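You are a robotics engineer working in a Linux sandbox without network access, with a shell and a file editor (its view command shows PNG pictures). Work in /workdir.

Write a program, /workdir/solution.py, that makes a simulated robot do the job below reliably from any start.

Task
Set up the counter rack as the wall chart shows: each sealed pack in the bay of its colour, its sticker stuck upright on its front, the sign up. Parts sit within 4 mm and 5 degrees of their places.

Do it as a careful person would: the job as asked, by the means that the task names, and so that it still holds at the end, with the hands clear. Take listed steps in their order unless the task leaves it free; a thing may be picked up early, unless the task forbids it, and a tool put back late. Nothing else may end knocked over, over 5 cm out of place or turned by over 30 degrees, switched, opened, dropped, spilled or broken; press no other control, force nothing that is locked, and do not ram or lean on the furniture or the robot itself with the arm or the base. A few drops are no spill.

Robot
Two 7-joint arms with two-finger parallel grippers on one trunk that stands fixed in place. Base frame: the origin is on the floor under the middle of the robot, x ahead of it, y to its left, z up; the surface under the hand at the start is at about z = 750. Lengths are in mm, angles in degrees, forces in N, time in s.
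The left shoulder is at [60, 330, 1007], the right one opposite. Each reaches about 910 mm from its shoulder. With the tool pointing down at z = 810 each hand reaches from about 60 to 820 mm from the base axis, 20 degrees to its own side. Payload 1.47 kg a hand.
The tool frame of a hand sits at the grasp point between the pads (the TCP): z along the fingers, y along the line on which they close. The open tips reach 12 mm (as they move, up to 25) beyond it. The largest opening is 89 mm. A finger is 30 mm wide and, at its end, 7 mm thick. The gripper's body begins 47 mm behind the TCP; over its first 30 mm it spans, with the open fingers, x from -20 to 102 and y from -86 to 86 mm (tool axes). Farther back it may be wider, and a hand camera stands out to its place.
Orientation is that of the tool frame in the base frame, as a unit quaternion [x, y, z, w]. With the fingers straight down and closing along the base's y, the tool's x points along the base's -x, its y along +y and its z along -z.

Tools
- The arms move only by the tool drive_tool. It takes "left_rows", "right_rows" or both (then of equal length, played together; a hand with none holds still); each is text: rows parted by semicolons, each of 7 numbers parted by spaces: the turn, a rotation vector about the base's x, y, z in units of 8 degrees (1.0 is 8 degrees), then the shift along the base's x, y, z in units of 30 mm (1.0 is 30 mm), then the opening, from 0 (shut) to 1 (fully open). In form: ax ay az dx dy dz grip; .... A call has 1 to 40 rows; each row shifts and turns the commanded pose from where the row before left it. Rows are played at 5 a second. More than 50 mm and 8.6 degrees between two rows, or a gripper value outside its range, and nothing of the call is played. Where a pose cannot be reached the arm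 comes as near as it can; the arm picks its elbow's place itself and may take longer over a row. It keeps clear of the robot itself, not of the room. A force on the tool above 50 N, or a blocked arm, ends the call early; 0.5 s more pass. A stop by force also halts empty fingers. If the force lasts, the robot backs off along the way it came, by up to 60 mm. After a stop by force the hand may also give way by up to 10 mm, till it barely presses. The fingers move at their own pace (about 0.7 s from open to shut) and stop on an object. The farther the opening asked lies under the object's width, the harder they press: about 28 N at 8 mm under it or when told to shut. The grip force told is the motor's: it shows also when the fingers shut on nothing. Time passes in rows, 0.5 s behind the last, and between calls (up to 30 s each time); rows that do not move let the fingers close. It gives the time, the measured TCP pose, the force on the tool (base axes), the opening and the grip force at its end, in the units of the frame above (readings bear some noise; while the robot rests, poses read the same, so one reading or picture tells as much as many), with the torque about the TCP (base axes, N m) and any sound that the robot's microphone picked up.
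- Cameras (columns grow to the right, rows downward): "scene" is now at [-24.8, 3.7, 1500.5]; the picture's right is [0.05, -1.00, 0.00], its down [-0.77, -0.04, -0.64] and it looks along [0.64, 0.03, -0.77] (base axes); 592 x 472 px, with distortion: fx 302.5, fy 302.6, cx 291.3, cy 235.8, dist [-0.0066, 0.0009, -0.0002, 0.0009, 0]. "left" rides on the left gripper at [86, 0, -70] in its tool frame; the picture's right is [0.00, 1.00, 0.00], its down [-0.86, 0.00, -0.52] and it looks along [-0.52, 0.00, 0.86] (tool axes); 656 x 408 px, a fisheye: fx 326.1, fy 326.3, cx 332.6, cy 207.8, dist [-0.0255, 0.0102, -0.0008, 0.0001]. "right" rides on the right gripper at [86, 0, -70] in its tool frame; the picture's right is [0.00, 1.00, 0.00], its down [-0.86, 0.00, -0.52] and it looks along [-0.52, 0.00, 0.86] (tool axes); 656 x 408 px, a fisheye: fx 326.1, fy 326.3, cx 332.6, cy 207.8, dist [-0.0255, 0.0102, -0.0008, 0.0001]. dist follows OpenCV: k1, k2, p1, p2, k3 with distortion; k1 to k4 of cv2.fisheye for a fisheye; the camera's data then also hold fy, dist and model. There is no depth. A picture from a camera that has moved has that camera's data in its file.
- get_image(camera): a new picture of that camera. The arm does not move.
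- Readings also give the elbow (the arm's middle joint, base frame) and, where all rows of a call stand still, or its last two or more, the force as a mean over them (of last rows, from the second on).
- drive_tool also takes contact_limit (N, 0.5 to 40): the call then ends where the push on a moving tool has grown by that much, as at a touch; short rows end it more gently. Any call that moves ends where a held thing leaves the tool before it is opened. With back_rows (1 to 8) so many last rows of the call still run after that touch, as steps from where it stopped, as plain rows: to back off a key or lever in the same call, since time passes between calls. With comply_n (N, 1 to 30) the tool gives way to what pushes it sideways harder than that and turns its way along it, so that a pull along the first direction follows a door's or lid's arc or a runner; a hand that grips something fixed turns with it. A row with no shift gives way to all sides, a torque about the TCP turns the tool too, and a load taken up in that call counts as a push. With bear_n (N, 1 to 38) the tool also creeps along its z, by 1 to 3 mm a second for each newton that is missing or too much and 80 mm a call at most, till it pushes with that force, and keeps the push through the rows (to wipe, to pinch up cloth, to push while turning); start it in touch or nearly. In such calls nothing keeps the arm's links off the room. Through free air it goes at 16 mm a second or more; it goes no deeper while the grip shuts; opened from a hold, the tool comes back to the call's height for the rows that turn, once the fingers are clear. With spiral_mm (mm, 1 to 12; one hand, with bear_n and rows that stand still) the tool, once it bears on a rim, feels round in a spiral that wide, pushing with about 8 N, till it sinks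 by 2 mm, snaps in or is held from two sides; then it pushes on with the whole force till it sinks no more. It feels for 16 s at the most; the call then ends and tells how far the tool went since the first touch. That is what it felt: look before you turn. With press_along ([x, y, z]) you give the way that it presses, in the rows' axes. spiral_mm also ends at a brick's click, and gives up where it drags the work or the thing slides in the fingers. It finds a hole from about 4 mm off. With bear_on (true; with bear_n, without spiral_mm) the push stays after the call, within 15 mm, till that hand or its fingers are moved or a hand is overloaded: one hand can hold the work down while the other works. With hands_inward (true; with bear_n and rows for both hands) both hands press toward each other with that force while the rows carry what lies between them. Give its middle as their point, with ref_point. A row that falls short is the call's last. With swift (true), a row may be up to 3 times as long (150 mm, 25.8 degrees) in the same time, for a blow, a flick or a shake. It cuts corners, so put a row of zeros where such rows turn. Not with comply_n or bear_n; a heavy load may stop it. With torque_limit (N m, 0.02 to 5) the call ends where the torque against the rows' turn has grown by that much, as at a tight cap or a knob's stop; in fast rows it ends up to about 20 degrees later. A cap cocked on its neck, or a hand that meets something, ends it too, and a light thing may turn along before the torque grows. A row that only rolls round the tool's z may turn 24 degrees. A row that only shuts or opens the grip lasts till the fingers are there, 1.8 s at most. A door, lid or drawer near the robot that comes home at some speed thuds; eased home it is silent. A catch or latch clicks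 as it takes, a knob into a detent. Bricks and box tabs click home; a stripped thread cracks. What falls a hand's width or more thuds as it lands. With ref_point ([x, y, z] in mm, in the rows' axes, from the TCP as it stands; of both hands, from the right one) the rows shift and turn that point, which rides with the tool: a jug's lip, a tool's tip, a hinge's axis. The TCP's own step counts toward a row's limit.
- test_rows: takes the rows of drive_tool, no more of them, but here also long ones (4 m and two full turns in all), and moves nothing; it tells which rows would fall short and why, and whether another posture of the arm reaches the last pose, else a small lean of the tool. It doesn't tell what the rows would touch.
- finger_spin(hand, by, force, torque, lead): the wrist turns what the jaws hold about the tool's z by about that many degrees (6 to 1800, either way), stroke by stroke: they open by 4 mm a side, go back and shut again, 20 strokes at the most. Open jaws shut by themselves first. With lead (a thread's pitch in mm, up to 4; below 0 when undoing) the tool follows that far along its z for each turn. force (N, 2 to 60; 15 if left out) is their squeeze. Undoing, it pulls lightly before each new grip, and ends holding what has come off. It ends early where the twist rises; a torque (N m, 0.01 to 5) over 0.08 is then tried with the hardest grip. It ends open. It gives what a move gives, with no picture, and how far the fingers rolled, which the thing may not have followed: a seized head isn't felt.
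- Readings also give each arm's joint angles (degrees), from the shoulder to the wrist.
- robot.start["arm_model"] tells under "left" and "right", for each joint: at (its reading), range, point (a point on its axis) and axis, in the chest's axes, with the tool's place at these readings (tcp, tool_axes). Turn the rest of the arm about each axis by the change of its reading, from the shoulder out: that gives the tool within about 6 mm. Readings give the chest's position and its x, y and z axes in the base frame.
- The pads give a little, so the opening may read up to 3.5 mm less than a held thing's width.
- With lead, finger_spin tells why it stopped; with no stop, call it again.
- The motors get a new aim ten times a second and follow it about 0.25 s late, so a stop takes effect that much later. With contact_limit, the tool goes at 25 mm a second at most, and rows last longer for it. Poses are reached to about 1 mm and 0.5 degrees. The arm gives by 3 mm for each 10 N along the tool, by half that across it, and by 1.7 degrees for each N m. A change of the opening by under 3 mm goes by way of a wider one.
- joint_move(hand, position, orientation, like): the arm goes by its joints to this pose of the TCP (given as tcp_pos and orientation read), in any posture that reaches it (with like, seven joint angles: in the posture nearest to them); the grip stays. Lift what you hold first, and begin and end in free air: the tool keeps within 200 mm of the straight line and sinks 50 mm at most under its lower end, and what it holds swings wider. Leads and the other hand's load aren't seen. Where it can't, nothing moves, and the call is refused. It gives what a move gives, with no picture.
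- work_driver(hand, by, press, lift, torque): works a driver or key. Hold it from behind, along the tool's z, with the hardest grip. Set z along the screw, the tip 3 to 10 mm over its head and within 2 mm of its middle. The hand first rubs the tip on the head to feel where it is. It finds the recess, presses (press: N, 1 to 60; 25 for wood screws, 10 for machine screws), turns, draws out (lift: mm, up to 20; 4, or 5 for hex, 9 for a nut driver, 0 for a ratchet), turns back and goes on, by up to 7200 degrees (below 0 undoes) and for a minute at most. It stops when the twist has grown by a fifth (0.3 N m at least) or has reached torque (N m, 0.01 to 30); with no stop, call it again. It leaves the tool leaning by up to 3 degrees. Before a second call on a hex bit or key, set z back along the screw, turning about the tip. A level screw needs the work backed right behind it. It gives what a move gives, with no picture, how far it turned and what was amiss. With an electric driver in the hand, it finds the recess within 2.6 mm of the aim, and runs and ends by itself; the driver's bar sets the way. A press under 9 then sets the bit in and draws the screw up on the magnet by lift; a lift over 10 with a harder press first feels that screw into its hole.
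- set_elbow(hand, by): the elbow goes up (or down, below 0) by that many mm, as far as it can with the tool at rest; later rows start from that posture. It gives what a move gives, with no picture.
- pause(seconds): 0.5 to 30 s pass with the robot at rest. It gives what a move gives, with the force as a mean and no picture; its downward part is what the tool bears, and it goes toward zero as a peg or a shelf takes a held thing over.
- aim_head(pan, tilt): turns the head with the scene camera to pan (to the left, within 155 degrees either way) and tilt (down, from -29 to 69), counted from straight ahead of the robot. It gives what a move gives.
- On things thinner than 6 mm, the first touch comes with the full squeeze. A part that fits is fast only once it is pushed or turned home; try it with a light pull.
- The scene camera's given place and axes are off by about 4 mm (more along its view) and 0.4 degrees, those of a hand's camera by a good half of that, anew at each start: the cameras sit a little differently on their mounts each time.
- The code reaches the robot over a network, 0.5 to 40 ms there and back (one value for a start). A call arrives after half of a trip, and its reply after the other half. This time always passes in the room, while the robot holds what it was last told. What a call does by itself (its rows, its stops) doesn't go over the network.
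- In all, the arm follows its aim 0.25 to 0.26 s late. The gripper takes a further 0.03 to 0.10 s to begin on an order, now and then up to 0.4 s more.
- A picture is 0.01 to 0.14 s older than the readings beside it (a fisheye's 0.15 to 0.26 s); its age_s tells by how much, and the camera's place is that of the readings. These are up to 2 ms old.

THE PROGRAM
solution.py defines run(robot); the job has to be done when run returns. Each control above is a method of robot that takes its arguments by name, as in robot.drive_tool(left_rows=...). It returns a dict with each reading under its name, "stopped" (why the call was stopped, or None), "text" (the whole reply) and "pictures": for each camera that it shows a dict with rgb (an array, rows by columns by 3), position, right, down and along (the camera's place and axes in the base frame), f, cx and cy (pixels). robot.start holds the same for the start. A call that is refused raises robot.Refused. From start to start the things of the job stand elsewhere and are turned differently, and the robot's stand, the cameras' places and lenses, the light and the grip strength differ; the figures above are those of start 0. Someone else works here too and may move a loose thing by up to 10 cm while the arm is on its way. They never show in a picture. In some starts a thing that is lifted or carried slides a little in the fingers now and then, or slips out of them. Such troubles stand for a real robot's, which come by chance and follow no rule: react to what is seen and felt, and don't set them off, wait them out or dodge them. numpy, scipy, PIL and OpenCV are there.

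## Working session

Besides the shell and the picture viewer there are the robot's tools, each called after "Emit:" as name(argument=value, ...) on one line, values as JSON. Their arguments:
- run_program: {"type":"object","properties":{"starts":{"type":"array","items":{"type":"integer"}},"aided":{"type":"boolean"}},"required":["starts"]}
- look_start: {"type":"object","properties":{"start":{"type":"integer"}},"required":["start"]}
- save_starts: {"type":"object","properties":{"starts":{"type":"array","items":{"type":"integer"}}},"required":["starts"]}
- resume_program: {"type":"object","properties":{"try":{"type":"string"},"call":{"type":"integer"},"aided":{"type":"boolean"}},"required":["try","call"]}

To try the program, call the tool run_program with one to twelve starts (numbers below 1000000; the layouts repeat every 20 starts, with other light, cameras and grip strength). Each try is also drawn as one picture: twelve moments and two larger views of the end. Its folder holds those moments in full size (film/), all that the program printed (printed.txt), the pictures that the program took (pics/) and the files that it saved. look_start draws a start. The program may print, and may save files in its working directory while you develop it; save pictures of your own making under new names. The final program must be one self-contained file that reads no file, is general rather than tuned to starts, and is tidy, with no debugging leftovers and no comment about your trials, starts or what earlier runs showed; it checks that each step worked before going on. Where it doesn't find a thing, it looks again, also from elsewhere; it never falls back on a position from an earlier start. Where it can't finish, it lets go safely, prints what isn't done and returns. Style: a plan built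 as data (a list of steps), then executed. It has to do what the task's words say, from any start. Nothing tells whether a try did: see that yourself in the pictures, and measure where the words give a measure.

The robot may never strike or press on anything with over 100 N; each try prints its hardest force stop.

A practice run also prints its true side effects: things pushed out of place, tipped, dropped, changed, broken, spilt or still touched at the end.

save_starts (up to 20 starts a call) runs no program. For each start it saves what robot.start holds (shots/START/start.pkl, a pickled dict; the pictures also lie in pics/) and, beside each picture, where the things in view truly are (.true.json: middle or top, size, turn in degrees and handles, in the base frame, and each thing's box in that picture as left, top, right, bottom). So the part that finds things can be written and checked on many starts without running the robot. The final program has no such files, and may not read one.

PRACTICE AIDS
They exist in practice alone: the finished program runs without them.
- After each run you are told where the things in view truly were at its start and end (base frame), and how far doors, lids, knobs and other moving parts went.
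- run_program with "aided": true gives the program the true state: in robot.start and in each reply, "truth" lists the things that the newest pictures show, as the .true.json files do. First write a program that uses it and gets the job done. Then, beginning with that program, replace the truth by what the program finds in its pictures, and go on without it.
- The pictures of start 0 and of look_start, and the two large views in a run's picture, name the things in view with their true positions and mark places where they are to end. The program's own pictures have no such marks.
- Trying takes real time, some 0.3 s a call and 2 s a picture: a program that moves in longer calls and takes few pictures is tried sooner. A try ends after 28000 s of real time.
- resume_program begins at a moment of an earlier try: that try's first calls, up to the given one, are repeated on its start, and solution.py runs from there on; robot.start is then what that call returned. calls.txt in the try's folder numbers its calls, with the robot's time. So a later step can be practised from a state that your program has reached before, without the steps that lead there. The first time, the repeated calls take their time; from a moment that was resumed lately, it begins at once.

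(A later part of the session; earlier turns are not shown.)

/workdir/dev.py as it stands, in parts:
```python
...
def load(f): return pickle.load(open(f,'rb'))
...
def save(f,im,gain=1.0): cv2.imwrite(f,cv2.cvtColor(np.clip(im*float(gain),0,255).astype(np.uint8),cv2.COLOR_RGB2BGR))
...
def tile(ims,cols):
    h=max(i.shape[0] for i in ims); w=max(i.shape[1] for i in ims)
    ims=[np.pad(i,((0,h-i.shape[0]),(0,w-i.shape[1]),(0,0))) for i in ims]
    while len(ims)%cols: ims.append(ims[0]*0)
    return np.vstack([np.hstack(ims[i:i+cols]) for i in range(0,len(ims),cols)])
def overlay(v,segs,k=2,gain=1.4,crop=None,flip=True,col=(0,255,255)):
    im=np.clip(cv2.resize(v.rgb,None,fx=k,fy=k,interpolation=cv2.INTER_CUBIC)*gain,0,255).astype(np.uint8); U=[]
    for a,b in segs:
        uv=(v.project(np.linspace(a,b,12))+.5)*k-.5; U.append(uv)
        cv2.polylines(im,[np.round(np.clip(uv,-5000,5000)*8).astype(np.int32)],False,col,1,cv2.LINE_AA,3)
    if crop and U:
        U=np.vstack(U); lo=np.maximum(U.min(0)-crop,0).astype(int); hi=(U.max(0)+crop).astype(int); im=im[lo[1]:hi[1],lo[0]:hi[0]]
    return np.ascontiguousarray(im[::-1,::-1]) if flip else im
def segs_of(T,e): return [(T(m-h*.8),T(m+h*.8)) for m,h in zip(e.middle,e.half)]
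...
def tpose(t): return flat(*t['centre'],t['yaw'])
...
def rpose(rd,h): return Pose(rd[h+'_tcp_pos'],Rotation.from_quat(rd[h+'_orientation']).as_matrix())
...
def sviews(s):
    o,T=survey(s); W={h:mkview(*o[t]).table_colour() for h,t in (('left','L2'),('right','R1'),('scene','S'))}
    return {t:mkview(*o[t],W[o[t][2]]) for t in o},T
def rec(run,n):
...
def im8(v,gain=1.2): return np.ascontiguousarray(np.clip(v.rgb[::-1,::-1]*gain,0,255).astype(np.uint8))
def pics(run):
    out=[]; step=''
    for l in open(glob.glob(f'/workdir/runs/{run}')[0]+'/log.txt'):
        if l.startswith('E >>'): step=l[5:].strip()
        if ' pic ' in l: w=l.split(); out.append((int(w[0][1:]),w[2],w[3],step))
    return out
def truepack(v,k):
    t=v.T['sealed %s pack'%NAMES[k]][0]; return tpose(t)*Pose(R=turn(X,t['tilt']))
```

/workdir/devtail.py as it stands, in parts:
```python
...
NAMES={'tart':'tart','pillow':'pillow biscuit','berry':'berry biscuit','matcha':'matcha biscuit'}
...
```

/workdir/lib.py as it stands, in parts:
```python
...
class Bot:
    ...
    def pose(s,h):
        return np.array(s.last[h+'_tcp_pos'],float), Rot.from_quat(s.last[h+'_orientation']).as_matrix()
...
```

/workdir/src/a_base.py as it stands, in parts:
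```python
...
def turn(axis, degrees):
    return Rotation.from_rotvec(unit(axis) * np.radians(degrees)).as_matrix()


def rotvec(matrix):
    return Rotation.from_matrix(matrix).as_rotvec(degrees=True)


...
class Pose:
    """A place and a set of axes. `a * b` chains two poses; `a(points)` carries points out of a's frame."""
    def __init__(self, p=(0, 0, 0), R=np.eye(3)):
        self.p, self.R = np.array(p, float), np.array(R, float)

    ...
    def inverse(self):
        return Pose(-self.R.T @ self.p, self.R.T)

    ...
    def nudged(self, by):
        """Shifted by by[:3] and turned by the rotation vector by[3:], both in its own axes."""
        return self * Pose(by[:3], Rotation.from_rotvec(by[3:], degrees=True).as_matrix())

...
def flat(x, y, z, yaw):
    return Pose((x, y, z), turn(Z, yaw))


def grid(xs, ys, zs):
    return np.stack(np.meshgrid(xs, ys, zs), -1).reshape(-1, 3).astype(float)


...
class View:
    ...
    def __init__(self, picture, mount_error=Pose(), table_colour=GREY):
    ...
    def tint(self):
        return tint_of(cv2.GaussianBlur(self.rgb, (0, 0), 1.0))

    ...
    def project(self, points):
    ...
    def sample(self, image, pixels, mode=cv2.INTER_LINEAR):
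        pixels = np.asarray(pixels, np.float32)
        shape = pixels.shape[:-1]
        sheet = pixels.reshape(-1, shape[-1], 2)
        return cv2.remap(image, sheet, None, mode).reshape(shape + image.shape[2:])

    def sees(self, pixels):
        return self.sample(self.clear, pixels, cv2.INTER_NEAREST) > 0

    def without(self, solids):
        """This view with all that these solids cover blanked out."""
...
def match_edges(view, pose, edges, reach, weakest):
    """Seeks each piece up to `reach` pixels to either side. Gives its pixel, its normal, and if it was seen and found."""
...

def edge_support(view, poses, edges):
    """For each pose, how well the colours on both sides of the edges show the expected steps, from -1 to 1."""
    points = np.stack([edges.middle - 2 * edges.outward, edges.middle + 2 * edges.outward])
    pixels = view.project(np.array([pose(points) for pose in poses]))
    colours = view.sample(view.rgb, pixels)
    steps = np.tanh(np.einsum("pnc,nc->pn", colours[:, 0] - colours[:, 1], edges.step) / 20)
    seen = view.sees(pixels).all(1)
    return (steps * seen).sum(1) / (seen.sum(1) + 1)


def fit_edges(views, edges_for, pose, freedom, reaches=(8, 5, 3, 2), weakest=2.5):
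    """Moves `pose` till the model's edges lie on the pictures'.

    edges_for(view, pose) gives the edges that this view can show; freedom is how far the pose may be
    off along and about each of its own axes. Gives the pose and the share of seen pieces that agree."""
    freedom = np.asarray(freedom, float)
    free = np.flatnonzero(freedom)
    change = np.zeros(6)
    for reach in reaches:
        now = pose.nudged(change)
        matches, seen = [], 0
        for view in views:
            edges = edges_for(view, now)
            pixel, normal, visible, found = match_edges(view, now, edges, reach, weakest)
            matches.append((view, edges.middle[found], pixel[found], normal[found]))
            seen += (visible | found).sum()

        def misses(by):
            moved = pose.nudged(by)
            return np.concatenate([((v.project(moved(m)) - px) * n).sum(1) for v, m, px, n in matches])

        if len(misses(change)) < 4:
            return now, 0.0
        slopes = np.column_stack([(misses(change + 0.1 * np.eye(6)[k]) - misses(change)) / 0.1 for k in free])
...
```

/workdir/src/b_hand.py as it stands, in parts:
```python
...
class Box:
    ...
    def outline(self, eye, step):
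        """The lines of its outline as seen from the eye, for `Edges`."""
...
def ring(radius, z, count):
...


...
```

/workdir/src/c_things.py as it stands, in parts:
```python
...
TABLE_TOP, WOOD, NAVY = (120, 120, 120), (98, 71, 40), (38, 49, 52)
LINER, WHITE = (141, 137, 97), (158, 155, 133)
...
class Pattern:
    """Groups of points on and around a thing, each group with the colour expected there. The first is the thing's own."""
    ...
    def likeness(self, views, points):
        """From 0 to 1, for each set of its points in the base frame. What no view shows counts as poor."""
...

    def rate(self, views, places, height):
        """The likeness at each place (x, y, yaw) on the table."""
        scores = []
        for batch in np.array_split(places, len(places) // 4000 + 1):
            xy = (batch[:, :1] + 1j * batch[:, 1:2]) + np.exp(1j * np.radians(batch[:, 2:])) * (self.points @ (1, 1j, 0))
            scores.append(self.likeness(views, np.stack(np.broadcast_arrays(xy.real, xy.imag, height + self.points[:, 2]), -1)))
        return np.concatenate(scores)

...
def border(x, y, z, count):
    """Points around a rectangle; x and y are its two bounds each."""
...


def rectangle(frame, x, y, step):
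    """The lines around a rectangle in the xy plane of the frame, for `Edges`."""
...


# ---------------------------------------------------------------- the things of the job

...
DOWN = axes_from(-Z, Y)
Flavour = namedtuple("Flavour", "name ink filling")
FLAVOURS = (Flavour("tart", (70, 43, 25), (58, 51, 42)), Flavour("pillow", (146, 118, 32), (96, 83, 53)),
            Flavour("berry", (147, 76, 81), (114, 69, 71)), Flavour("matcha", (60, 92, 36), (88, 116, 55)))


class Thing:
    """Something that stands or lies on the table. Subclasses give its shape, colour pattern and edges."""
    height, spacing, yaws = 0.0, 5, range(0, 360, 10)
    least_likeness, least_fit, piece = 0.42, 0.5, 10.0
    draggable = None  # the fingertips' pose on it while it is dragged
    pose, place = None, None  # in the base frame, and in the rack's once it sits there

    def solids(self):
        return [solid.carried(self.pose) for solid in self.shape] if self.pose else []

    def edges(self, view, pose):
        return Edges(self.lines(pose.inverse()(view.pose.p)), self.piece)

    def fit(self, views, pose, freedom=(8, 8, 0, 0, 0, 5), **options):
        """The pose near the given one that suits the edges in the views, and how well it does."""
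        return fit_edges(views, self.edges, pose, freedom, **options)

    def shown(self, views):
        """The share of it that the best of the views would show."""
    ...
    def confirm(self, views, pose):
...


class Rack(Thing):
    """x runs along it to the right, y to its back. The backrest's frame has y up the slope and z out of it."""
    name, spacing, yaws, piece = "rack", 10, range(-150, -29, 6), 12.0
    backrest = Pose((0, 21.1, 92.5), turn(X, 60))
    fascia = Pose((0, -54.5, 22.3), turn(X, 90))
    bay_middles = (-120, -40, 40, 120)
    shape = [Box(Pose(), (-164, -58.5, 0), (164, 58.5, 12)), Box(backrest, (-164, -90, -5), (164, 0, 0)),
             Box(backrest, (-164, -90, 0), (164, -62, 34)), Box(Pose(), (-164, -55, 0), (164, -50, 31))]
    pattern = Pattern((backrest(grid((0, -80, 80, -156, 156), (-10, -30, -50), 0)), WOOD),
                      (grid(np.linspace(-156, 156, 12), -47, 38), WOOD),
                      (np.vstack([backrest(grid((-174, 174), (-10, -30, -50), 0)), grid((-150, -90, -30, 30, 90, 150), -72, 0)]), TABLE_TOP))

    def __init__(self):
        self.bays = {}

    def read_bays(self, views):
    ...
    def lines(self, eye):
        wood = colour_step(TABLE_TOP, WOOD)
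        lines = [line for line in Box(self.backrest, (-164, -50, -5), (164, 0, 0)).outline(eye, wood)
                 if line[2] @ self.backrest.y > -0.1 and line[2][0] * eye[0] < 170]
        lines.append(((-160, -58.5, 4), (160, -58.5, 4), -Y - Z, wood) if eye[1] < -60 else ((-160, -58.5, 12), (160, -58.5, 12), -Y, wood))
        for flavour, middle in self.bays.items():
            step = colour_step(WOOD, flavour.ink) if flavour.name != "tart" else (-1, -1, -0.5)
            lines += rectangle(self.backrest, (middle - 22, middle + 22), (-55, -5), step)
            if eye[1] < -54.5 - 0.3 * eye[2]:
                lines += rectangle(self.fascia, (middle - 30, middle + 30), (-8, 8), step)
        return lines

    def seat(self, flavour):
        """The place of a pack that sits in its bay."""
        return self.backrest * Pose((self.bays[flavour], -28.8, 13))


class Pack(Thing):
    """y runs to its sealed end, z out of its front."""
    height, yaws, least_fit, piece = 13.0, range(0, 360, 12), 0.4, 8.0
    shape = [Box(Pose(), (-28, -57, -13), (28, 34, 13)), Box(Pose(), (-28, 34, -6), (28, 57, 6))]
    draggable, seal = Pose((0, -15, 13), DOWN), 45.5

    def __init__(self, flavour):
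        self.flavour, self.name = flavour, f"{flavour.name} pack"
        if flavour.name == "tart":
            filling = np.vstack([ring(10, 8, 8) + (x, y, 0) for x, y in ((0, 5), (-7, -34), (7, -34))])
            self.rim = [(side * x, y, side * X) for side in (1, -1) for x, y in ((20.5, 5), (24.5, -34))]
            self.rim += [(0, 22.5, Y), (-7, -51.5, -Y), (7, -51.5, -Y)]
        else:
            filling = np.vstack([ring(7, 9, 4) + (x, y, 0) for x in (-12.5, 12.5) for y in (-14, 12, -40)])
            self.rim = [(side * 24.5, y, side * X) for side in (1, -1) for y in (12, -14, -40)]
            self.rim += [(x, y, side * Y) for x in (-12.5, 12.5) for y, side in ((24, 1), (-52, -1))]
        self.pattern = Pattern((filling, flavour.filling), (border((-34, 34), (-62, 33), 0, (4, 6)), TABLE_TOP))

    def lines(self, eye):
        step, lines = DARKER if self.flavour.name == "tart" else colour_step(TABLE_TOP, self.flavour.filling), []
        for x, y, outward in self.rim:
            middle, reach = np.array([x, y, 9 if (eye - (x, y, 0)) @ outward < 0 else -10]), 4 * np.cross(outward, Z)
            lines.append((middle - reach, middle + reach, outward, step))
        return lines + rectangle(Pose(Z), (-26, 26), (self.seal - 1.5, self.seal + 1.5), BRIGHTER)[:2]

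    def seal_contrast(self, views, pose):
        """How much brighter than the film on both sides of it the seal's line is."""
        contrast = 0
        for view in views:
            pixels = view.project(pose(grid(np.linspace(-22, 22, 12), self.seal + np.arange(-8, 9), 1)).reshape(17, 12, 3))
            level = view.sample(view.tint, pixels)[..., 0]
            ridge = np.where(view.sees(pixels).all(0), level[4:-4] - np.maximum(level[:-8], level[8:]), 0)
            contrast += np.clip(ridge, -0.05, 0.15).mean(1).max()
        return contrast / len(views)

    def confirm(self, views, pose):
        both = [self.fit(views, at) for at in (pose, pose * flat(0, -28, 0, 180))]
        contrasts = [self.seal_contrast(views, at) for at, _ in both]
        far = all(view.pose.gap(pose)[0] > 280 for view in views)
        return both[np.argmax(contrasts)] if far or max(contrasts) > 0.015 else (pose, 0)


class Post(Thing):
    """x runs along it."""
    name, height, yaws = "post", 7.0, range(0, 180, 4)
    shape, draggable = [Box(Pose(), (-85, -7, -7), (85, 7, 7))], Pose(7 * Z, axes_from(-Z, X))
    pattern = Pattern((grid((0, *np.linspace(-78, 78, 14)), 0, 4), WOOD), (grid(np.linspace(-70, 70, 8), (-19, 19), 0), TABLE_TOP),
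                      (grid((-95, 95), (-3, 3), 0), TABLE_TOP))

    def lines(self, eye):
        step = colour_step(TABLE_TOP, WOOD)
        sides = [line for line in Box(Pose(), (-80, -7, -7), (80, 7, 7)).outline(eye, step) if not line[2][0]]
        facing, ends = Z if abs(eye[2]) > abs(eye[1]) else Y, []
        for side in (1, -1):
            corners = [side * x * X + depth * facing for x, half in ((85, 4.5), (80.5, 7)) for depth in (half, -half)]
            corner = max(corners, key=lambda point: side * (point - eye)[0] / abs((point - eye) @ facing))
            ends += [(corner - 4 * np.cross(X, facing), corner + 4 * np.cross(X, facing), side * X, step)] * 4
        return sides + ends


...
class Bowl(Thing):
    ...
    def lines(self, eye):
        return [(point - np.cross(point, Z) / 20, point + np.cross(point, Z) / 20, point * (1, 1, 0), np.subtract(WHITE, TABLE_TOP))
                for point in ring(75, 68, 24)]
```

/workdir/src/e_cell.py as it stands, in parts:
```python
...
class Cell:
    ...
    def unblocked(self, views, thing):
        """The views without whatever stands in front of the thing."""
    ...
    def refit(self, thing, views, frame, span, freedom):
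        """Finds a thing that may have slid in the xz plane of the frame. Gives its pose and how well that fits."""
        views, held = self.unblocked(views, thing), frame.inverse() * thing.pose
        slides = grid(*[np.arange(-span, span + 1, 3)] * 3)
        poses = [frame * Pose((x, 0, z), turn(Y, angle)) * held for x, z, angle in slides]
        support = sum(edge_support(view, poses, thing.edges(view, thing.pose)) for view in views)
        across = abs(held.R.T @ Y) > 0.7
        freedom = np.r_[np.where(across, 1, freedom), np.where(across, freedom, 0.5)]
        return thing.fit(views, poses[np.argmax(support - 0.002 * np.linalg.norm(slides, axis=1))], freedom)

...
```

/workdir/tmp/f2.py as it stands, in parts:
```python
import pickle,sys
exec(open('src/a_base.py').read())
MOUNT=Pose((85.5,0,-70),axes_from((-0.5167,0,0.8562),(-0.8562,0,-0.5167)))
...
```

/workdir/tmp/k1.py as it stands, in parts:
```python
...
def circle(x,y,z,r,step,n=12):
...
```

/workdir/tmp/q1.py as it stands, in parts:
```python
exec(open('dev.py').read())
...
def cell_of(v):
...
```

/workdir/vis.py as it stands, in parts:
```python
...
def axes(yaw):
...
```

```bash
cd /workdir; cp -r src tmp/src_026; python3 - <<'E'
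import re
def sub(f,a,b):
    s=open(f).read(); assert a in s,(f,a); open(f,'w').write(s.replace(a,b))
f='src/a_base.py'
sub(f,'''def fit_edges(views, edges_for, pose, freedom, reaches=(8, 5, 3, 2), weakest=2.5):''','''def fit_edges(views, edges_for, pose, freedom, reaches=(8, 5, 3, 2), weakest=2.5, roughness=0.0):''')
sub(f,'''    off along and about each of its own axes. Gives the pose and the share of seen pieces that agree."""''','''    off along and about each of its own axes. Reaches and misses count in pixels or, where that is more,
    in the model's roughness (mm). Gives the pose and the share of seen pieces that agree."""''')
sub(f,'''            pixel, normal, visible, found = match_edges(view, now, edges, reach, weakest)
            matches.append((view, edges.middle[found], pixel[found], normal[found]))
''','''            grain = max(1, roughness * view.focal[0] / np.median(np.linalg.norm(now(edges.middle) - view.pose.p, axis=1)))
            pixel, normal, visible, found = match_edges(view, now, edges, round(reach * grain), weakest)
            matches.append((view, edges.middle[found], pixel[found], normal[found] / grain))
''')
sub(f,'''def edge_support(view, poses, edges):''','''def edge_support(view, poses, edges, depth):''')
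sub(f,'''    """For each pose, how well the colours on both sides of the edges show the expected steps, from -1 to 1."""
    points = np.stack([edges.middle - 2 * edges.outward, edges.middle + 2 * edges.outward])''','''    """For each pose, how well the colours `depth` mm to both sides of the edges show the expected steps, from -1 to 1."""
    points = np.stack([edges.middle - depth * edges.outward, edges.middle + depth * edges.outward])''')
f='src/c_things.py'
sub(f,'''    least_likeness, least_fit, piece = 0.42, 0.5, 10.0''','''    least_likeness, least_fit, piece, roughness, weakest = 0.42, 0.5, 10.0, 0.6, 2.5''')
sub(f,'''freedom, **options)

    def shown''','''freedom, weakest=self.weakest, roughness=self.roughness, **options)

    def shown''')
sub(f,'''    backrest = Pose((0, 21.1, 92.5), turn(X, 60))
    fascia = Pose((0, -54.5, 22.3), turn(X, 90))''','''    backrest = Pose((0, 21.2, 91.3), turn(X, 60))
    fascia = Pose((0, -55.6, 22), turn(X, 90))''')
sub(f,'''Box(Pose(), (-164, -58.5, 0), (164, 58.5, 12)), Box(backrest, (-164, -90, -5), (164, 0, 0)),
             Box(backrest, (-164, -90, 0), (164, -62, 34)), Box(Pose(), (-164, -55, 0), (164, -50, 31))]''','''Box(Pose(), (-164, -59, 0), (164, 59, 12)), Box(backrest, (-164, -89, -5), (164, 0, 0)),
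             Box(backrest, (-164, -89, 0), (164, -61, 35)), Box(Pose(), (-164, -56, 0), (164, -50, 31))]''')
sub(f,'''Box(self.backrest, (-164, -50, -5), (164, 0, 0)).outline(eye, wood)''','''Box(self.backrest, (-163.4, -50, -4.5), (163.4, 0, 0)).outline(eye, wood)''')
sub(f,'''((-160, -58.5, 4), (160, -58.5, 4), -Y - Z, wood) if eye[1] < -60 else ((-160, -58.5, 12), (160, -58.5, 12), -Y, wood))''','''((-160, -59.3, 3.4), (160, -59.3, 3.4), -Y - Z, wood) if eye[1] < -60 else ((-160, -59, 12), (160, -59, 12), -Y, wood))''')
sub(f,'''(-55, -5), step)''','''(-54.5, -4.5), step)''')
sub(f,'''(middle + 30), (-8, 8), step)'''.replace('(middle + 30)','middle + 30)'),'''middle + 30), (-8.4, 8.4), step)''')
sub(f,'''-28.8, 13))''','''-27.8, 13))''')
sub(f,'''Flavour = namedtuple("Flavour", "name ink filling")
FLAVOURS = (Flavour("tart", (70, 43, 25), (58, 51, 42)), Flavour("pillow", (146, 118, 32), (96, 83, 53)),
            Flavour("berry", (147, 76, 81), (114, 69, 71)), Flavour("matcha", (60, 92, 36), (88, 116, 55)))
''','''
# A flavour's colour in print, its biscuits' colour, and the colour step into the top of a biscuit.
Flavour = namedtuple("Flavour", "name ink filling hue")
FLAVOURS = (Flavour("tart", (70, 43, 25), (58, 51, 42), (-1, -0.4, 1.1)), Flavour("pillow", (146, 118, 32), (96, 83, 53), (1, 0.5, -1.4)),
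            Flavour("berry", (147, 76, 81), (114, 69, 71), (1, -1.3, 0.3)), Flavour("matcha", (60, 92, 36), (88, 116, 55), (-0.5, 1.3, -0.8)))
''')
sub(f,'''# ---------------------------------------------------------------- the things of the job''','''def circle(centre, radius, count, step):
    """The lines around a level circle, for `Edges`."""
    return [(centre + point - np.cross(point, Z) * 3 / count, centre + point + np.cross(point, Z) * 3 / count, point, step)
            for point in ring(radius, 0, count)]


# ---------------------------------------------------------------- the things of the job''')
sub(f,'''        return [(point - np.cross(point, Z) / 20, point + np.cross(point, Z) / 20, point * (1, 1, 0), np.subtract(WHITE, TABLE_TOP))
                for point in ring(75, 68, 24)]''','''        return circle(68 * Z, 75, 36, np.subtract(WHITE, TABLE_TOP))''')
s=open(f).read()
a=s.index('    def __init__(self, flavour):\n        self.flavour, self.name = flavour, f"{flavour.name} pack"'); b=s.index('    def seal_contrast')
s=s[:a]+'''    def __init__(self, flavour):
        self.flavour, self.name = flavour, f"{flavour.name} pack"
        if flavour.name == "tart":
            biscuits, filling = [(4.9, 4.1, 11.5), (-4.9, -34.5, 11.5)], ring(10, 0, 12)
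            self.tops = [line for centre in biscuits for line in circle(centre, 15.2, 24, flavour.hue)]
        elif flavour.name == "pillow":
            biscuits, filling = grid((-17, 0, 17), np.arange(-46, 19, 16), 8.2), ring(3, 0, 2)
            self.tops = [line for centre in biscuits for line in rectangle(Pose(centre), (-7, 7), (-6.8, 6.8), flavour.hue)]
        else:
            biscuits, filling = grid((-13, 13), (-39.6, -13.6, 12.4), 9.2), ring(7, 0, 4)
            self.tops = [line for centre in biscuits for line in circle(centre, 11.5, 12, flavour.hue)]
        self.pattern = Pattern((np.vstack([centre + filling for centre in biscuits]), flavour.filling),
                               (border((-34, 34), (-62, 33), 0, (4, 6)), TABLE_TOP))

    def lines(self, eye):
        return self.tops

'''+s[b:]
s=s.replace("height, yaws, least_fit, piece = 13.0, range(0, 360, 12), 0.4, 8.0","height, yaws, least_fit, roughness, weakest = 13.0, range(0, 360, 12), 0.4, 0.9, 1.2")
s=s.replace("flat(0, -28, 0, 180)","flat(0, -29, 0, 180)")
open(f,'w').write(s)
sub('src/e_cell.py','thing.edges(view, thing.pose)) for','thing.edges(view, thing.pose), 1.6) for')
E
cat > tmp/k2.py <<'E'
exec(open('tmp/q1.py').read().split("if __name__")[0])
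D=load('tmp/packs.pkl'); rng=np.random.default_rng(0); FL={f.name:f for f in FLAVOURS}
def err(T,q): return np.r_[(T.inverse()*q).p,rotvec(T.R.T@q.R)]
for kind in sys.argv[1:]:
 for k in NAMES:
  R=[]
  for run,n,kk,kd,tilt in D:
    if kk!=k or kd!=kind or (run=='026_start12' and k=='berry'): continue
    v=rec(run,n); T=truepack(v,k); c=cell_of(v); th=c.packs[FL[k]]
    if kind=='hover':
        th.pose=T*flat(*rng.uniform(-4,4,2),0,rng.uniform(-3,3)); u=c.unblocked([v],th); q,f=th.confirm(u,th.pose)
        cs=[th.seal_contrast(u,at) for at in (T,T*flat(0,-29,0,180))]
        R.append(np.r_[err(T,q),f,th.pattern.likeness(u,q(th.pattern.points)[None])[0],cs])
    elif kind=='held':
        tool=rpose(v.rd,v.side); s=rng.uniform(-1,1,3)*(12,12,10)
        th.pose=tool*Pose((s[0],0,s[1]),turn(Y,s[2]))*tool.inverse()*T
        q,f=c.refit(th,[v],tool,21,4); R.append(np.r_[err(T,q),f])
    else:
        th.pose=T.nudged(rng.uniform(-3,3,6)); q,f=th.fit([v.without(c.rack.solids()[2:])],th.pose,(4,4,4,3,3,3)); R.append(np.r_[err(T,q),f])
    if abs(R[-1][:6]).max()>3 or f<0.45: print('  ',run,n,R[-1])
  R=np.array(R); print(kind,k,len(R),'med',np.median(R,0),'\n      std',R.std(0),'min',R[:,6:].min(0),'max',R[:,6:].max(0))
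E
OMP_NUM_THREADS=1 ./py tmp/k2.py hover held after
```

```text
   026_start10 143 [-3.01  1.36  0.    0.    0.    0.88  0.    0.64 -0.   -0.  ]
   026_start10 163 [ 0.92 -0.93  0.    0.    0.    2.98  0.    0.65 -0.04 -0.  ]
   026_start10 182 [ 3.85  1.48  0.    0.    0.    0.9   0.    0.67 -0.04  0.  ]
hover tart 14 med [ 0.61 -0.2   0.    0.    0.   -0.21  1.    0.62  0.09 -0.02] 
      std [1.35 0.71 0.   0.   0.   0.92 0.41 0.06 0.07 0.01] min [ 0.    0.47 -0.04 -0.03] max [1.   0.67 0.15 0.  ]
   026_start10 91 [-2.4   3.54  0.    0.    0.   -0.81  0.    0.67 -0.01  0.01]
hover pillow 19 med [ 0.12 -0.1   0.    0.    0.    0.09  0.97  0.66  0.13 -0.  ] 
      std [0.8  0.99 0.   0.   0.   0.4  0.22 0.08 0.04 0.01] min [ 0.    0.44 -0.01 -0.03] max [1.   0.74 0.15 0.01]
hover berry 14 med [ 0.77  0.23  0.    0.    0.   -0.19  0.97  0.66  0.15 -0.01] 
      std [0.6  0.56 0.   0.   0.   0.2  0.03 0.05 0.03 0.01] min [ 0.92  0.6   0.05 -0.03] max [1.   0.73 0.15 0.01]
   026_start12 181 [ 3.55 -2.99  0.    0.    0.    2.19  0.    0.6   0.    0.  ]
   026_start12 199 [-3.52 -0.95  0.    0.    0.   -0.42  0.    0.53  0.   -0.01]
   026_start12 218 [-0.09  3.81  0.    0.    0.    1.65  0.    0.6   0.   -0.01]
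hover matcha 10 med [ 0.6  -0.16  0.    0.    0.   -0.    0.97  0.61  0.11 -0.01] 
      std [1.67 1.59 0.   0.   0.   0.83 0.45 0.08 0.06 0.01] min [ 0.    0.49  0.   -0.03] max [1.   0.75 0.15 0.  ]
   024_start3 92 [-0.56  0.68  3.54  4.44 -0.   -0.08  0.96]
   025_start14 94 [-0.65 -0.15  0.15  5.82 -0.01 -0.06  1.  ]
   025_start8 96 [-0.05 -1.17  4.45  0.37  0.01 -0.01  0.94]
   026_start2 102 [-0.46  0.55  1.07  3.02  0.01  0.03  0.98]
   026_start2 113 [-0.46  0.45  0.31 10.7  -0.08 -0.    1.  ]
   026_start2 159 [-0.4   0.8  -0.02  8.24 -0.05 -0.01  1.  ]
   026_start2 170 [-0.68  0.3   1.16  3.58 -0.01  0.02  1.  ]
held tart 35 med [-0.42  0.12  0.99  1.58 -0.01 -0.01  1.  ] 
      std [0.41 0.44 0.93 2.23 0.02 0.08 0.02] min [0.94] max [1.]
   024_start14 58 [-0.43 -0.4   0.03 -3.09  0.   -0.09  0.6 ]
   024_start3 55 [-0.42  0.69  0.58 -3.1  -0.04  0.03  0.76]
   024_start3 60 [ -0.72 -15.01  -0.48  -0.5    0.    -0.07   0.7 ]
   025_start14 58 [  0.05  25.65   4.69 -12.97  -0.03   0.03   0.48]
   026_start0 62 [ 0.29 16.89 -0.89 -2.32  0.03 -0.02  0.68]
   026_start1 27 [ 0.45 15.68 -1.48 -0.11 -0.02  0.11  0.75]
   026_start1 32 [ 0.96  4.77 -9.7  11.15 -0.03 -0.02  0.48]
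   026_start11 27 [-0.75 -0.26 -0.28 -3.75  0.01 -0.05  0.42]
   026_start11 32 [ -0.19  27.73  -0.15 -14.09  -0.     0.03   0.34]
   026_start11 68 [-1.45  1.31  2.12  3.29  0.   -0.28  0.54]
   026_start12 105 [ 0.97 15.48 -0.63 -0.49  0.04  0.01  0.87]
   026_start18 64 [  0.25  -2.06   6.37 -14.72  -0.02   0.12   0.64]
   026_start2 61 [-0.59 -0.8   0.58 -3.03 -0.06  0.02  0.75]
   026_start4 69 [ 0.07 16.18 -0.37 -1.53 -0.01 -0.02  0.76]
held pillow 31 med [-0.32  0.25 -0.28 -1.78 -0.01 -0.02  0.75] 
      std [0.62 8.69 2.4  4.74 0.02 0.09 0.13] min [0.34] max [0.87]
   024_start3 31 [ 0.37 -0.81  4.46 18.55 -0.   -0.02  0.45]
   026_start10 32 [ 0.92  1.84 -2.41  5.55  0.03 -0.    0.79]
   026_start2 26 [-0.2  26.22 -0.83  0.26 -0.   -0.07  0.66]
held berry 26 med [ 0.46  0.06  0.16 -0.06  0.01  0.01  0.85] 
      std [0.56 5.06 1.15 3.74 0.02 0.14 0.11] min [0.45] max [0.97]
   025_start8 127 [ -0.01 -23.85  -7.47   5.66  -0.01   0.03   0.  ]
   026_start0 130 [ -0.37 -20.12  -7.84 -15.18   0.03   0.19   0.7 ]
held matcha 12 med [ 0.42 -0.16 -0.46 -0.42  0.02  0.1   0.85] 
      std [0.49 8.33 2.83 4.6  0.03 0.15 0.25] min [0.] max [0.96]
after tart 7 med [ 0.1  -0.05  0.77 -0.71 -0.24  0.28  1.  ] 
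      std [0.74 0.33 0.46 1.21 1.42 0.28 0.  ] min [1.] max [1.]
   024_start3 67 [ 0.29  1.27 -1.72 -3.06 -2.12 -0.28  0.74]
   026_start1 39 [ 0.76  0.57 -3.09 -0.59  0.01 -0.36  0.95]
after pillow 13 med [ 0.05  0.72 -1.74 -1.37 -0.1   0.07  0.95] 
      std [0.64 0.34 1.15 1.77 1.18 0.34 0.06] min [0.74] max [1.]
after berry 10 med [ 0.47  0.17  0.23 -0.26 -0.17 -0.02  1.  ] 
      std [0.49 0.26 0.42 1.4  1.17 0.11 0.02] min [0.93] max [1.]
after matcha 6 med [ 0.97 -0.08 -0.1  -0.57 -0.96 -0.07  1.  ] 
      std [0.65 0.52 0.66 1.31 1.07 0.19 0.  ] min [1.] max [1.]
```

```bash
cd /workdir; cat > tmp/k3.py <<'E'
exec(open('dev.py').read())
D=load('tmp/packs.pkl'); ims=[]
L=[('026_start10',143,'tart'),('026_start10',91,'pillow'),('026_start12',181,'matcha')]+[(d[0],d[1],d[2]) for d in D if d[0]=='026_start12' and d[2]=='berry' and d[3]=='hover']
print(L)
for run,n,k in L[:6]:
    v=rec(run,n); ims.append(im8(v,1.0)[:,100:556])
save('tmp/o.png',tile(ims,3))
E
./py tmp/k3.py
```

```text
[('026_start10', 143, 'tart'), ('026_start10', 91, 'pillow'), ('026_start12', 181, 'matcha'), ('026_start12', 17, 'berry'), ('026_start12', 36, 'berry'), ('026_start12', 42, 'berry')]
```

View /workdir/tmp/o.png

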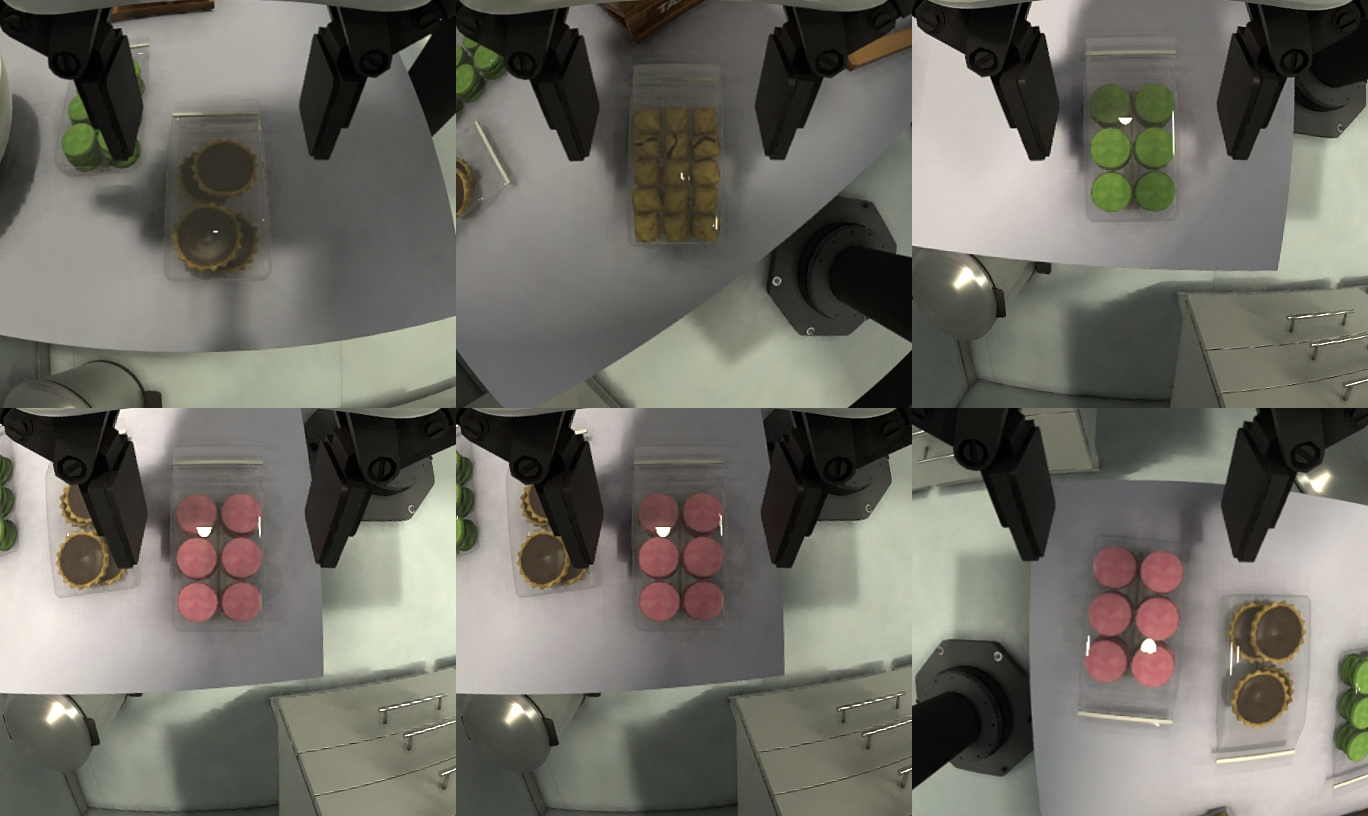

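```bash
cd /workdir; cat tmp/p2.py | head -30; cat > tmp/k4.py <<'E'
exec(open('tmp/q1.py').read().split("if __name__")[0])
D=load('tmp/packs.pkl'); FL={f.name:f for f in FLAVOURS}
def feats(view,pose):
    pixels=view.project(pose(grid(np.linspace(-22,22,12),45.5+np.arange(-8,9),1)).reshape(17,12,3))
    t=view.sample(view.tint,pixels); seen=view.sees(pixels); o=[seen.mean()]
    for ch,lo,hi in ((0,-0.05,0.15),(2,-0.03,0.1)):
        level=t[...,ch]; ridge=np.where(seen[4:-4]&seen[:-8]&seen[8:],level[4:-4]-np.maximum(level[:-8],level[8:]),0)
        o.append(np.clip(ridge,lo,hi).mean(1).max())
    ys=np.linspace(36,54,7)
    pi=view.project(pose(grid((-20,20),ys,1))); po=view.project(pose(grid((-36,36),ys,-13)))
    s=view.sees(pi)&view.sees(po); d=view.sample(view.tint,pi)-view.sample(view.tint,po)
    o.append(np.median(d[s,2]) if s.sum()>4 else 0)
    return np.array(o)
R=[]
for run,n,k,kd,tilt in D:
    if kd!='hover': continue
    v=rec(run,n); T=truepack(v,k); th=Pack(FL[k]); T=th.fit([v],T)[0]
    a,b=feats(v,T),feats(v,T*flat(0,-29,0,180)); R.append(np.r_[a,b])
    if a[1]<0.04 or a[2]<0.02: print(run,n,k,a*100,b*100)
R=np.array(R)*100; print(np.percentile(R,(0,10,50,90,100),axis=0))
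R=[]
for d in sorted(glob.glob('runs/02[3456]_start*')):
    run=d[5:]; vs=[rec(run,p[0]) for p in pics(run)[:3]]; T={}
    for v in vs: T.update(v.T)
    for k in NAMES:
        t=T.get('sealed %s pack'%NAMES[k])
        if not t: continue
        P=tpose(t[0]); a,b=sum(feats(v,P) for v in vs),sum(feats(v,P*flat(0,-29,0,180)) for v in vs); R.append(np.r_[a,b])
        if a[1]<b[1]+0.04 or a[2]<b[2]+0.02: print(run,k,a*100,b*100)
R=np.array(R)*100; print(np.percentile(R,(0,10,50,90,100),axis=0))
E
OMP_NUM_THREADS=1 ./py tmp/k4.py
```

```text
exec(open('dev.py').read())
import time
class Fake:
    def __init__(s,st): s.start=st
def tname(th): return {'rack':'counter rack','sign':'shop sign','post':'sign post','bowl':'weighing bowl','sticker stand':'sticker stand'}.get(th.name) or 'sealed %s pack'%NAMES[th.flavour.name]
for s in map(int,sys.argv[1:]):
    V,T=sviews(s); cell=Cell(Fake(start(s%20))); t0=time.time()
    cell.find_all([V[t] for t in ('R1','L2','L1')]); o=[]
    for th in cell.things:
        if not th.pose: o.append(th.name[:4]+' NONE'); continue
        ts=T.get(tname(th))
        if not ts: o.append(th.name[:4]+' ?'); continue
        t=min(ts,key=lambda t:np.linalg.norm(th.pose.p[:2]-t['centre'][:2])); sym=180 if th.name in('post','sign') else 360
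        y=(np.degrees(np.arctan2(th.pose.x[1],th.pose.x[0]))-t['yaw']-45*(th.name=='post')+sym/2)%sym-sym/2
        o.append('%s %.0f,%.0f,%.0f'%(th.name[:4],*(th.pose.p[:2]-t['centre'][:2]),y*(th.name!='bowl')))
    print(s,' | '.join(o),'%.0fs'%(time.time()-t0),flush=True)
024_start3 76 tart [100.     1.77   3.47   6.53] [100.    -0.65  -0.24   0.28]
025_start3 76 tart [100.     2.54   3.64   6.82] [100.     0.66  -0.05   0.27]
026_start10 91 pillow [100.    -0.65   4.97   3.67] [100.     0.92  -0.06  -0.18]
026_start10 143 tart [100.    -0.77   5.37   3.93] [100.    -0.02  -0.03   0.5 ]
026_start10 163 tart [100.    -4.23   6.04   3.21] [100.    -0.4    0.12   0.52]
026_start10 182 tart [100.    -4.04   6.64   3.07] [100.     0.03  -0.01   1.04]
026_start11 59 pillow [100.     2.86   6.45   3.77] [100.    -0.27  -0.13  -0.16]
026_start12 17 berry [68.14  0.    2.34  3.2 ] [100.     0.16  -0.13   0.16]
026_start12 36 berry [61.76  0.    0.    3.43] [100.     0.21  -0.07  -0.46]
026_start12 181 matcha [52.45  0.    0.    4.07] [100.     0.05  -0.11  -0.08]
026_start12 199 matcha [72.06  0.07  3.91  5.06] [100.    -0.77  -0.2   -0.35]
026_start12 218 matcha [69.12  0.    2.61  4.61] [100.    -0.74  -0.12  -0.3 ]
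[[ 52.45  -4.23   0.     1.15 100.    -3.1   -0.52  -0.84]
 [100.     0.     3.88   1.9  100.    -2.84  -0.2   -0.3 ]
 [100.    13.32   6.63   3.4  100.    -0.68  -0.1    0.15]
 [100.    15.     9.1    4.64 100.     0.17   0.     0.54]
 [100.    15.     9.57   6.82 100.     1.22   0.18   1.04]]Traceback (most recent call last):
  File "/workdir/tmp/k4.py", line 23, in <module>
    run=d[5:]; vs=[rec(run,p[0]) for p in pics(run)[:3]]; T={}
                                          ~~~~^^^^^
  File "<string>", line 92, in pics
FileNotFoundError: [Errno 2] No such file or directory: '/workdir/runs/023_start20/log.txt'
```

```bash
cd /workdir; cat > tmp/k5.py <<'E'
exec(open('tmp/k4.py').read().split("R=[]")[0])
R=[]
def sets():
    for s in range(30):
        V,T=sviews(s); yield s,[V[t] for t in ('R1','L2','L1')],T
    for d in sorted(glob.glob('runs/02[456]_start*')):
        run=d[5:]; vs=[rec(run,p[0]) for p in pics(run)[:3]]; T={}
        for v in vs: T.update(v.T)
        yield run,vs,T
if __name__=='__main__':
  for run,vs,T in sets():
    for k in NAMES:
        t=T.get('sealed %s pack'%NAMES[k])
        if not t: continue
        P=tpose(t[0]); a,b=sum(feats(v,P) for v in vs),sum(feats(v,P*flat(0,-29,0,180)) for v in vs); R.append(np.r_[a,b])
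        if a[1]<b[1]+0.02 or a[2]<b[2]+0.02: print(run,k,a*100,b*100)
  R=np.array(R)*100; print(np.percentile(R,(0,10,50,90,100),axis=0)); print(np.percentile(R[:,:4]-R[:,4:],(0,2,10,50),axis=0))
E
OMP_NUM_THREADS=1 ./py tmp/k5.py
```

```text
Traceback (most recent call last):
  File "/workdir/tmp/k5.py", line 11, in <module>
    for run,vs,T in sets():
                    ~~~~^^
  File "/workdir/tmp/k5.py", line 5, in sets
    V,T=sviews(s); yield s,[V[t] for t in ('R1','L2','L1')],T
        ~~~~~~^^^
  File "<string>", line 77, in sviews
  File "<string>", line 54, in survey
IndexError: list index out of range
```

```bash
cd /workdir; ls runs/*/start.pkl | tr '\n' ' '; ls runs/*_start0; ls runs/*/*_L1.pkl | tr '\n' ' '
```

```text
runs/023_start20/start.pkl runs/023_start21/start.pkl runs/023_start22/start.pkl runs/023_start23/start.pkl runs/023_start24/start.pkl runs/023_start25/start.pkl runs/023_start26/start.pkl runs/023_start27/start.pkl runs/023_start28/start.pkl runs/023_start29/start.pkl 003.pkl
008.pkl
011.pkl
016.pkl
026.pkl
028.pkl
031.pkl
033.pkl
038.pkl
040.pkl
047.pkl
057.pkl
059.pkl
062.pkl
064.pkl
069.pkl
071.pkl
078.pkl
088.pkl
090.pkl
093.pkl
095.pkl
100.pkl
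102.pkl
115.pkl
125.pkl
127.pkl
130.pkl
132.pkl
137.pkl
139.pkl
147.pkl
152.pkl
158.pkl
172.pkl
179.pkl
184.pkl
191.pkl
205.pkl
212.pkl
217.pkl
223.pkl
237.pkl
244.pkl
249.pkl
255.pkl
269.pkl
276.pkl
286.pkl
288.pkl
291.pkl
293.pkl
298.pkl
300.pkl
312.pkl
322.pkl
324.pkl
327.pkl
329.pkl
334.pkl
336.pkl
342.pkl
351.pkl
353.pkl
356.pkl
358.pkl
363.pkl
365.pkl
calls.txt
film
film.png
log.txt
pics
printed.txt
solution.py
runs/023_start20/007_L1.pkl runs/023_start21/007_L1.pkl runs/023_start22/008_L1.pkl runs/023_start23/007_L1.pkl runs/023_start24/008_L1.pkl runs/023_start25/009_L1.pkl runs/023_start26/008_L1.pkl runs/023_start27/008_L1.pkl runs/023_start28/008_L1.pkl runs/023_start29/007_L1.pkl 
```

```bash
cd /workdir; ls runs | wc -l; ls runs | head -20 | tr '\n' ' '; du -sh runs; df -h . | tail -1; sed -i 's/for s in range(30)/for s in range(20,30)/' tmp/k5.py; OMP_NUM_THREADS=1 ./py tmp/k5.py
```

```text
45
002_start1 003_start1 004_start2 005_start19 006_start2 007_start2 008_start2 009_start2 010_start2 011_start2 012_start2 013_start2 014_start2 015_start2 016_start2 017_start2 018_start2 019_start2 020_start2 021_start2 1.2G	runs
/dev/vda        252G  2.7G   79G   4% /
[[200.     1.3    1.3  -18.41 200.    -9.44  -2.72 -21.27]
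 [200.    10.65   4.19  -3.29 200.    -5.    -1.67  -4.61]
 [300.    18.03   6.6    7.39 205.39  -1.17  -0.46   0.27]
 [300.    23.39   8.86  12.23 300.     0.51  -0.16   4.  ]
 [300.    27.37  10.29  19.65 300.     5.84   0.62   6.23]]
[[-100.      5.12    2.18  -16.52]
 [ -89.41    7.56    3.57   -9.77]
 [   0.     12.54    4.86    0.28]
 [   0.98   19.41    7.46    6.71]]
```

```bash
cd /workdir; cat > ed.py <<'E'
def sub(f,a,b):
    f='/workdir/src/'+f if not f.startswith('/') else f
    s=open(f).read(); assert s.count(a)==1,(f,s.count(a),a); open(f,'w').write(s.replace(a,b))
def span(f,a,b,new):
    f='/workdir/src/'+f; s=open(f).read(); i=s.index(a); j=s.index(b,i) if b else len(s); open(f,'w').write(s[:i]+new+s[j:])
E
python3 - <<'E'
from ed import *
f='c_things.py'
span(f,'    def seal_contrast','class Post','''    def seal_contrast(self, views, pose):
        """How much more yellow than the film on both sides of it the seal's line is; a little where that isn't seen."""
        contrasts = [0.007]
        for view in views:
            pixels = view.project(pose(grid(np.linspace(-22, 22, 12), self.seal + np.arange(-8, 9), 1)).reshape(17, 12, 3))
            level, seen = view.sample(view.tint, pixels)[..., 2], view.sees(pixels).all(0)
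            if seen.sum() > 5:
                ridge = level[4:-4] - np.maximum(level[:-8], level[8:])
                contrasts += [np.clip(ridge[:, seen], -0.03, 0.1).mean(1).max()] * 3
        return np.mean(contrasts)

    def confirm(self, views, pose):
        both = [self.fit(views, at) for at in (pose, pose * flat(0, -29, 0, 180))]
        return max(both, key=lambda found: self.seal_contrast(views, found[0]))


''')
sub(f,'''    def rate(self, views''','''    def stands_out(self, view, points):
        """For each set of its points, how much more of the thing's own colour shows on the thing than around it."""
        pixels = view.project(points)
        seen = view.sees(pixels)
        miss = (view.sample(view.tint, pixels) - self.tint[0]) / self.spread[0] * (0.4, 0.8, 0.6)
        alike = (np.exp(-0.5 * (miss ** 2).sum(-1)) * seen) @ self.shares / (seen @ self.shares + 0.05)
        return alike[:, 0] - alike[:, 1:].mean(1)

    def rate(self, views''')
f='e_cell.py'
sub(f,'''        support = sum(edge_support(view, poses, thing.edges(view, thing.pose), 1.6) for view in views)
''','''        points = np.array([pose(thing.pattern.points) for pose in poses])
        support = sum(edge_support(view, poses, thing.edges(view, thing.pose), 1.6) + thing.pattern.stands_out(view, points) for view in views)
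''')
E
OMP_NUM_THREADS=1 ./py tmp/k2.py hover held
```

```text
hover tart 14 med [ 0.7  -0.17  0.    0.    0.   -0.31  1.    0.61  0.04  0.  ] 
      std [0.45 0.34 0.   0.   0.   0.25 0.01 0.06 0.01 0.  ] min [ 0.98  0.47  0.03 -0.  ] max [1.   0.66 0.06 0.  ]
hover pillow 19 med [ 0.2  -0.1   0.    0.    0.    0.09  0.97  0.66  0.05  0.  ] 
      std [0.62 0.62 0.   0.   0.   0.34 0.03 0.08 0.01 0.  ] min [ 0.92  0.44  0.04 -0.  ] max [1.   0.74 0.07 0.  ]
hover berry 14 med [ 0.77  0.23  0.    0.    0.   -0.19  0.97  0.66  0.06  0.  ] 
      std [0.6  0.56 0.   0.   0.   0.2  0.03 0.05 0.01 0.  ] min [ 0.92  0.6   0.04 -0.  ] max [1.   0.73 0.07 0.  ]
hover matcha 10 med [ 1.11  0.01  0.    0.    0.   -0.11  0.99  0.64  0.05  0.  ] 
      std [0.92 0.58 0.   0.   0.   0.17 0.01 0.07 0.02 0.  ] min [ 0.96  0.49  0.01 -0.  ] max [1.   0.75 0.07 0.  ]
   024_start3 92 [-0.56  0.68  3.54  4.44 -0.   -0.08  0.96]
   024_start3 98 [-0.25  0.54  2.78  3.91 -0.   -0.18  0.96]
   025_start14 94 [-0.64  0.37 -0.27  8.81 -0.   -0.09  1.  ]
   025_start8 96 [-0.05 -1.17  4.45  0.37  0.01 -0.01  0.94]
   026_start0 88 [ 0.12  0.85  1.42  3.01  0.   -0.12  1.  ]
   026_start0 93 [-0.5   0.85  1.51  3.01 -0.01 -0.1   1.  ]
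   026_start2 113 [-0.46  0.45  0.31 10.7  -0.08 -0.    1.  ]
   026_start2 159 [-0.4   0.8  -0.02  8.24 -0.05 -0.01  1.  ]
held tart 35 med [-0.43  0.24  1.08  1.88 -0.01 -0.03  1.  ] 
      std [0.41 0.47 1.01 2.45 0.03 0.08 0.02] min [0.94] max [1.]
   024_start14 63 [-1.19 -0.28 -0.09 -3.39 -0.03 -0.11  0.6 ]
   025_start14 58 [-1.14 -0.61  0.26 -4.16 -0.03 -0.2   0.66]
   026_start1 32 [  0.97   7.32 -13.47  20.13  -0.07   0.02   0.46]
   026_start11 27 [-0.75 -0.26 -0.28 -3.75  0.01 -0.05  0.42]
   026_start18 64 [ 0.41 -1.09  3.12 -8.34  0.    0.07  0.59]
held pillow 31 med [-0.33  0.19 -0.28 -0.31 -0.   -0.02  0.74] 
      std [0.64 1.48 2.59 4.22 0.02 0.09 0.11] min [0.42] max [0.88]
   026_start10 32 [ 0.92  1.84 -2.41  5.55  0.03 -0.    0.79]
held berry 26 med [ 0.46  0.06  0.16 -0.08  0.01  0.02  0.86] 
      std [0.56 0.44 0.73 1.32 0.02 0.14 0.08] min [0.62] max [0.96]
   025_start8 127 [ 0.85  3.76 -7.91 12.49  0.02 -0.01  0.81]
   026_start0 130 [ -0.42 -18.69 -12.89  -6.21   0.02   0.08   0.78]
held matcha 12 med [ 0.7  -0.02 -0.57 -0.18  0.02  0.04  0.85] 
      std [0.48 5.43 3.97 4.03 0.03 0.15 0.05] min [0.78] max [0.96]
```

```bash
cd /workdir; python3 - <<'E'
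s=open('tmp/k2.py').read()
s=s.replace("q,f=c.refit(th,[v],tool,21,4)","w=rec(run,n+2); q,f=c.refit(th,[v,w],tool,21,4)")
open('tmp/k2.py','w').write(s)
E
OMP_NUM_THREADS=1 ./py tmp/k2.py held
cat > tmp/k3.py <<'E'
exec(open('tmp/q1.py').read().split("if __name__")[0])
FL={f.name:f for f in FLAVOURS}; ims=[]
L=[('026_start1',32,'pillow'),('026_start0',130,'matcha'),('025_start14',94,'tart'),('026_start11',27,'pillow')]
for d in (0,2):
  for run,n,k in L:
    v=rec(run,n+d); T=truepack(rec(run,n),k); th=Pack(FL[k]); v.rgb=v.rgb*(0.6+0.4*v.clear[...,None]); ims.append(overlay(v,segs_of(T,th.edges(v,T)),k=4 if d else 1.7,crop=60))
save('tmp/o.png',tile(ims,4))
E
./py tmp/k3.py
```

```text
   024_start14 100 [-0.55  0.03  1.15  3.25 -0.04  0.02  0.93]
   024_start14 105 [-0.37  0.72  1.06  3.28 -0.02  0.04  0.96]
   024_start14 111 [-1.24  0.12  0.54  3.2  -0.1  -0.04  0.94]
   025_start3 86 [-0.44  0.43  1.39  3.39  0.08  0.17  0.95]
   025_start8 91 [ 0.03  0.4   0.12  3.64 -0.02  0.09  0.96]
   025_start8 96 [-0.03  2.46  0.05 15.45  0.02 -0.11  0.93]
   026_start0 88 [ 0.16  0.78  1.27  3.47 -0.   -0.    0.93]
   026_start12 135 [-0.87  0.5   0.51  3.43  0.03  0.04  0.92]
   026_start18 94 [ 0.2   2.8  -1.91 14.58  0.03 -0.02  0.94]
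   026_start2 86 [-0.45  0.39  0.51  3.14  0.09  0.13  0.95]
   026_start2 97 [-0.42  0.38  0.94  3.    0.1   0.12  0.95]
   026_start2 102 [-0.44  0.43  0.72  3.04  0.06  0.14  0.91]
   026_start2 154 [-0.47  0.53  0.58  3.17  0.08 -0.04  0.96]
   026_start2 159 [-0.38  4.86  0.45 31.54 -0.17 -0.07  1.  ]
   026_start2 170 [-0.65 -2.36  6.   -2.69  0.01 -0.03  0.59]
held tart 35 med [-0.44  0.28  0.51  2.33  0.02  0.02  0.95] 
      std [0.41 1.12 1.11 5.76 0.06 0.09 0.06] min [0.59] max [1.]
   024_start14 63 [-0.68 16.5   0.61  8.97 -0.05  0.03  0.6 ]
   026_start0 62 [ 0.25  0.48 -0.09  7.25 -0.02  0.05  0.58]
   026_start1 32 [ 0.67 21.25 -2.15 23.69 -0.1   0.12  0.46]
   026_start11 27 [-0.61 -0.46 -0.48 -3.33  0.01 -0.01  0.34]
   026_start11 32 [-0.1   2.17  0.42 12.11 -0.02 -0.03  0.65]
   026_start18 64 [ 0.27  0.28 -0.25 -3.24  0.    0.19  0.7 ]
   026_start2 61 [ 0.46 -6.32 14.97 27.78  0.16 -0.05  0.62]
held pillow 31 med [-0.14  0.42 -0.8  -0.37 -0.   -0.01  0.69] 
      std [0.59 4.82 2.94 7.08 0.05 0.09 0.1 ] min [0.34] max [0.81]
   024_start14 32 [-0.12  3.28 -6.33 12.5  -0.04  0.03  0.62]
   025_start3 31 [ 0.44 -0.8   2.59 -8.3   0.   -0.03  0.67]
   026_start10 32 [ 0.37  4.1  -8.54  4.67  0.02 -0.01  0.67]
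   026_start18 33 [ 0.55 28.98 -0.55 13.36  0.05  0.14  0.69]
held berry 26 med [ 0.42  0.21 -0.45  0.53  0.04  0.05  0.86] 
      std [0.53 5.57 2.05 3.96 0.04 0.13 0.11] min [0.55] max [0.96]
held matcha 12 med [ 0.77 -0.16 -0.03 -0.04  0.03  0.01  0.88] 
      std [0.4  0.43 0.54 0.57 0.04 0.15 0.04] min [0.83] max [0.96]
```

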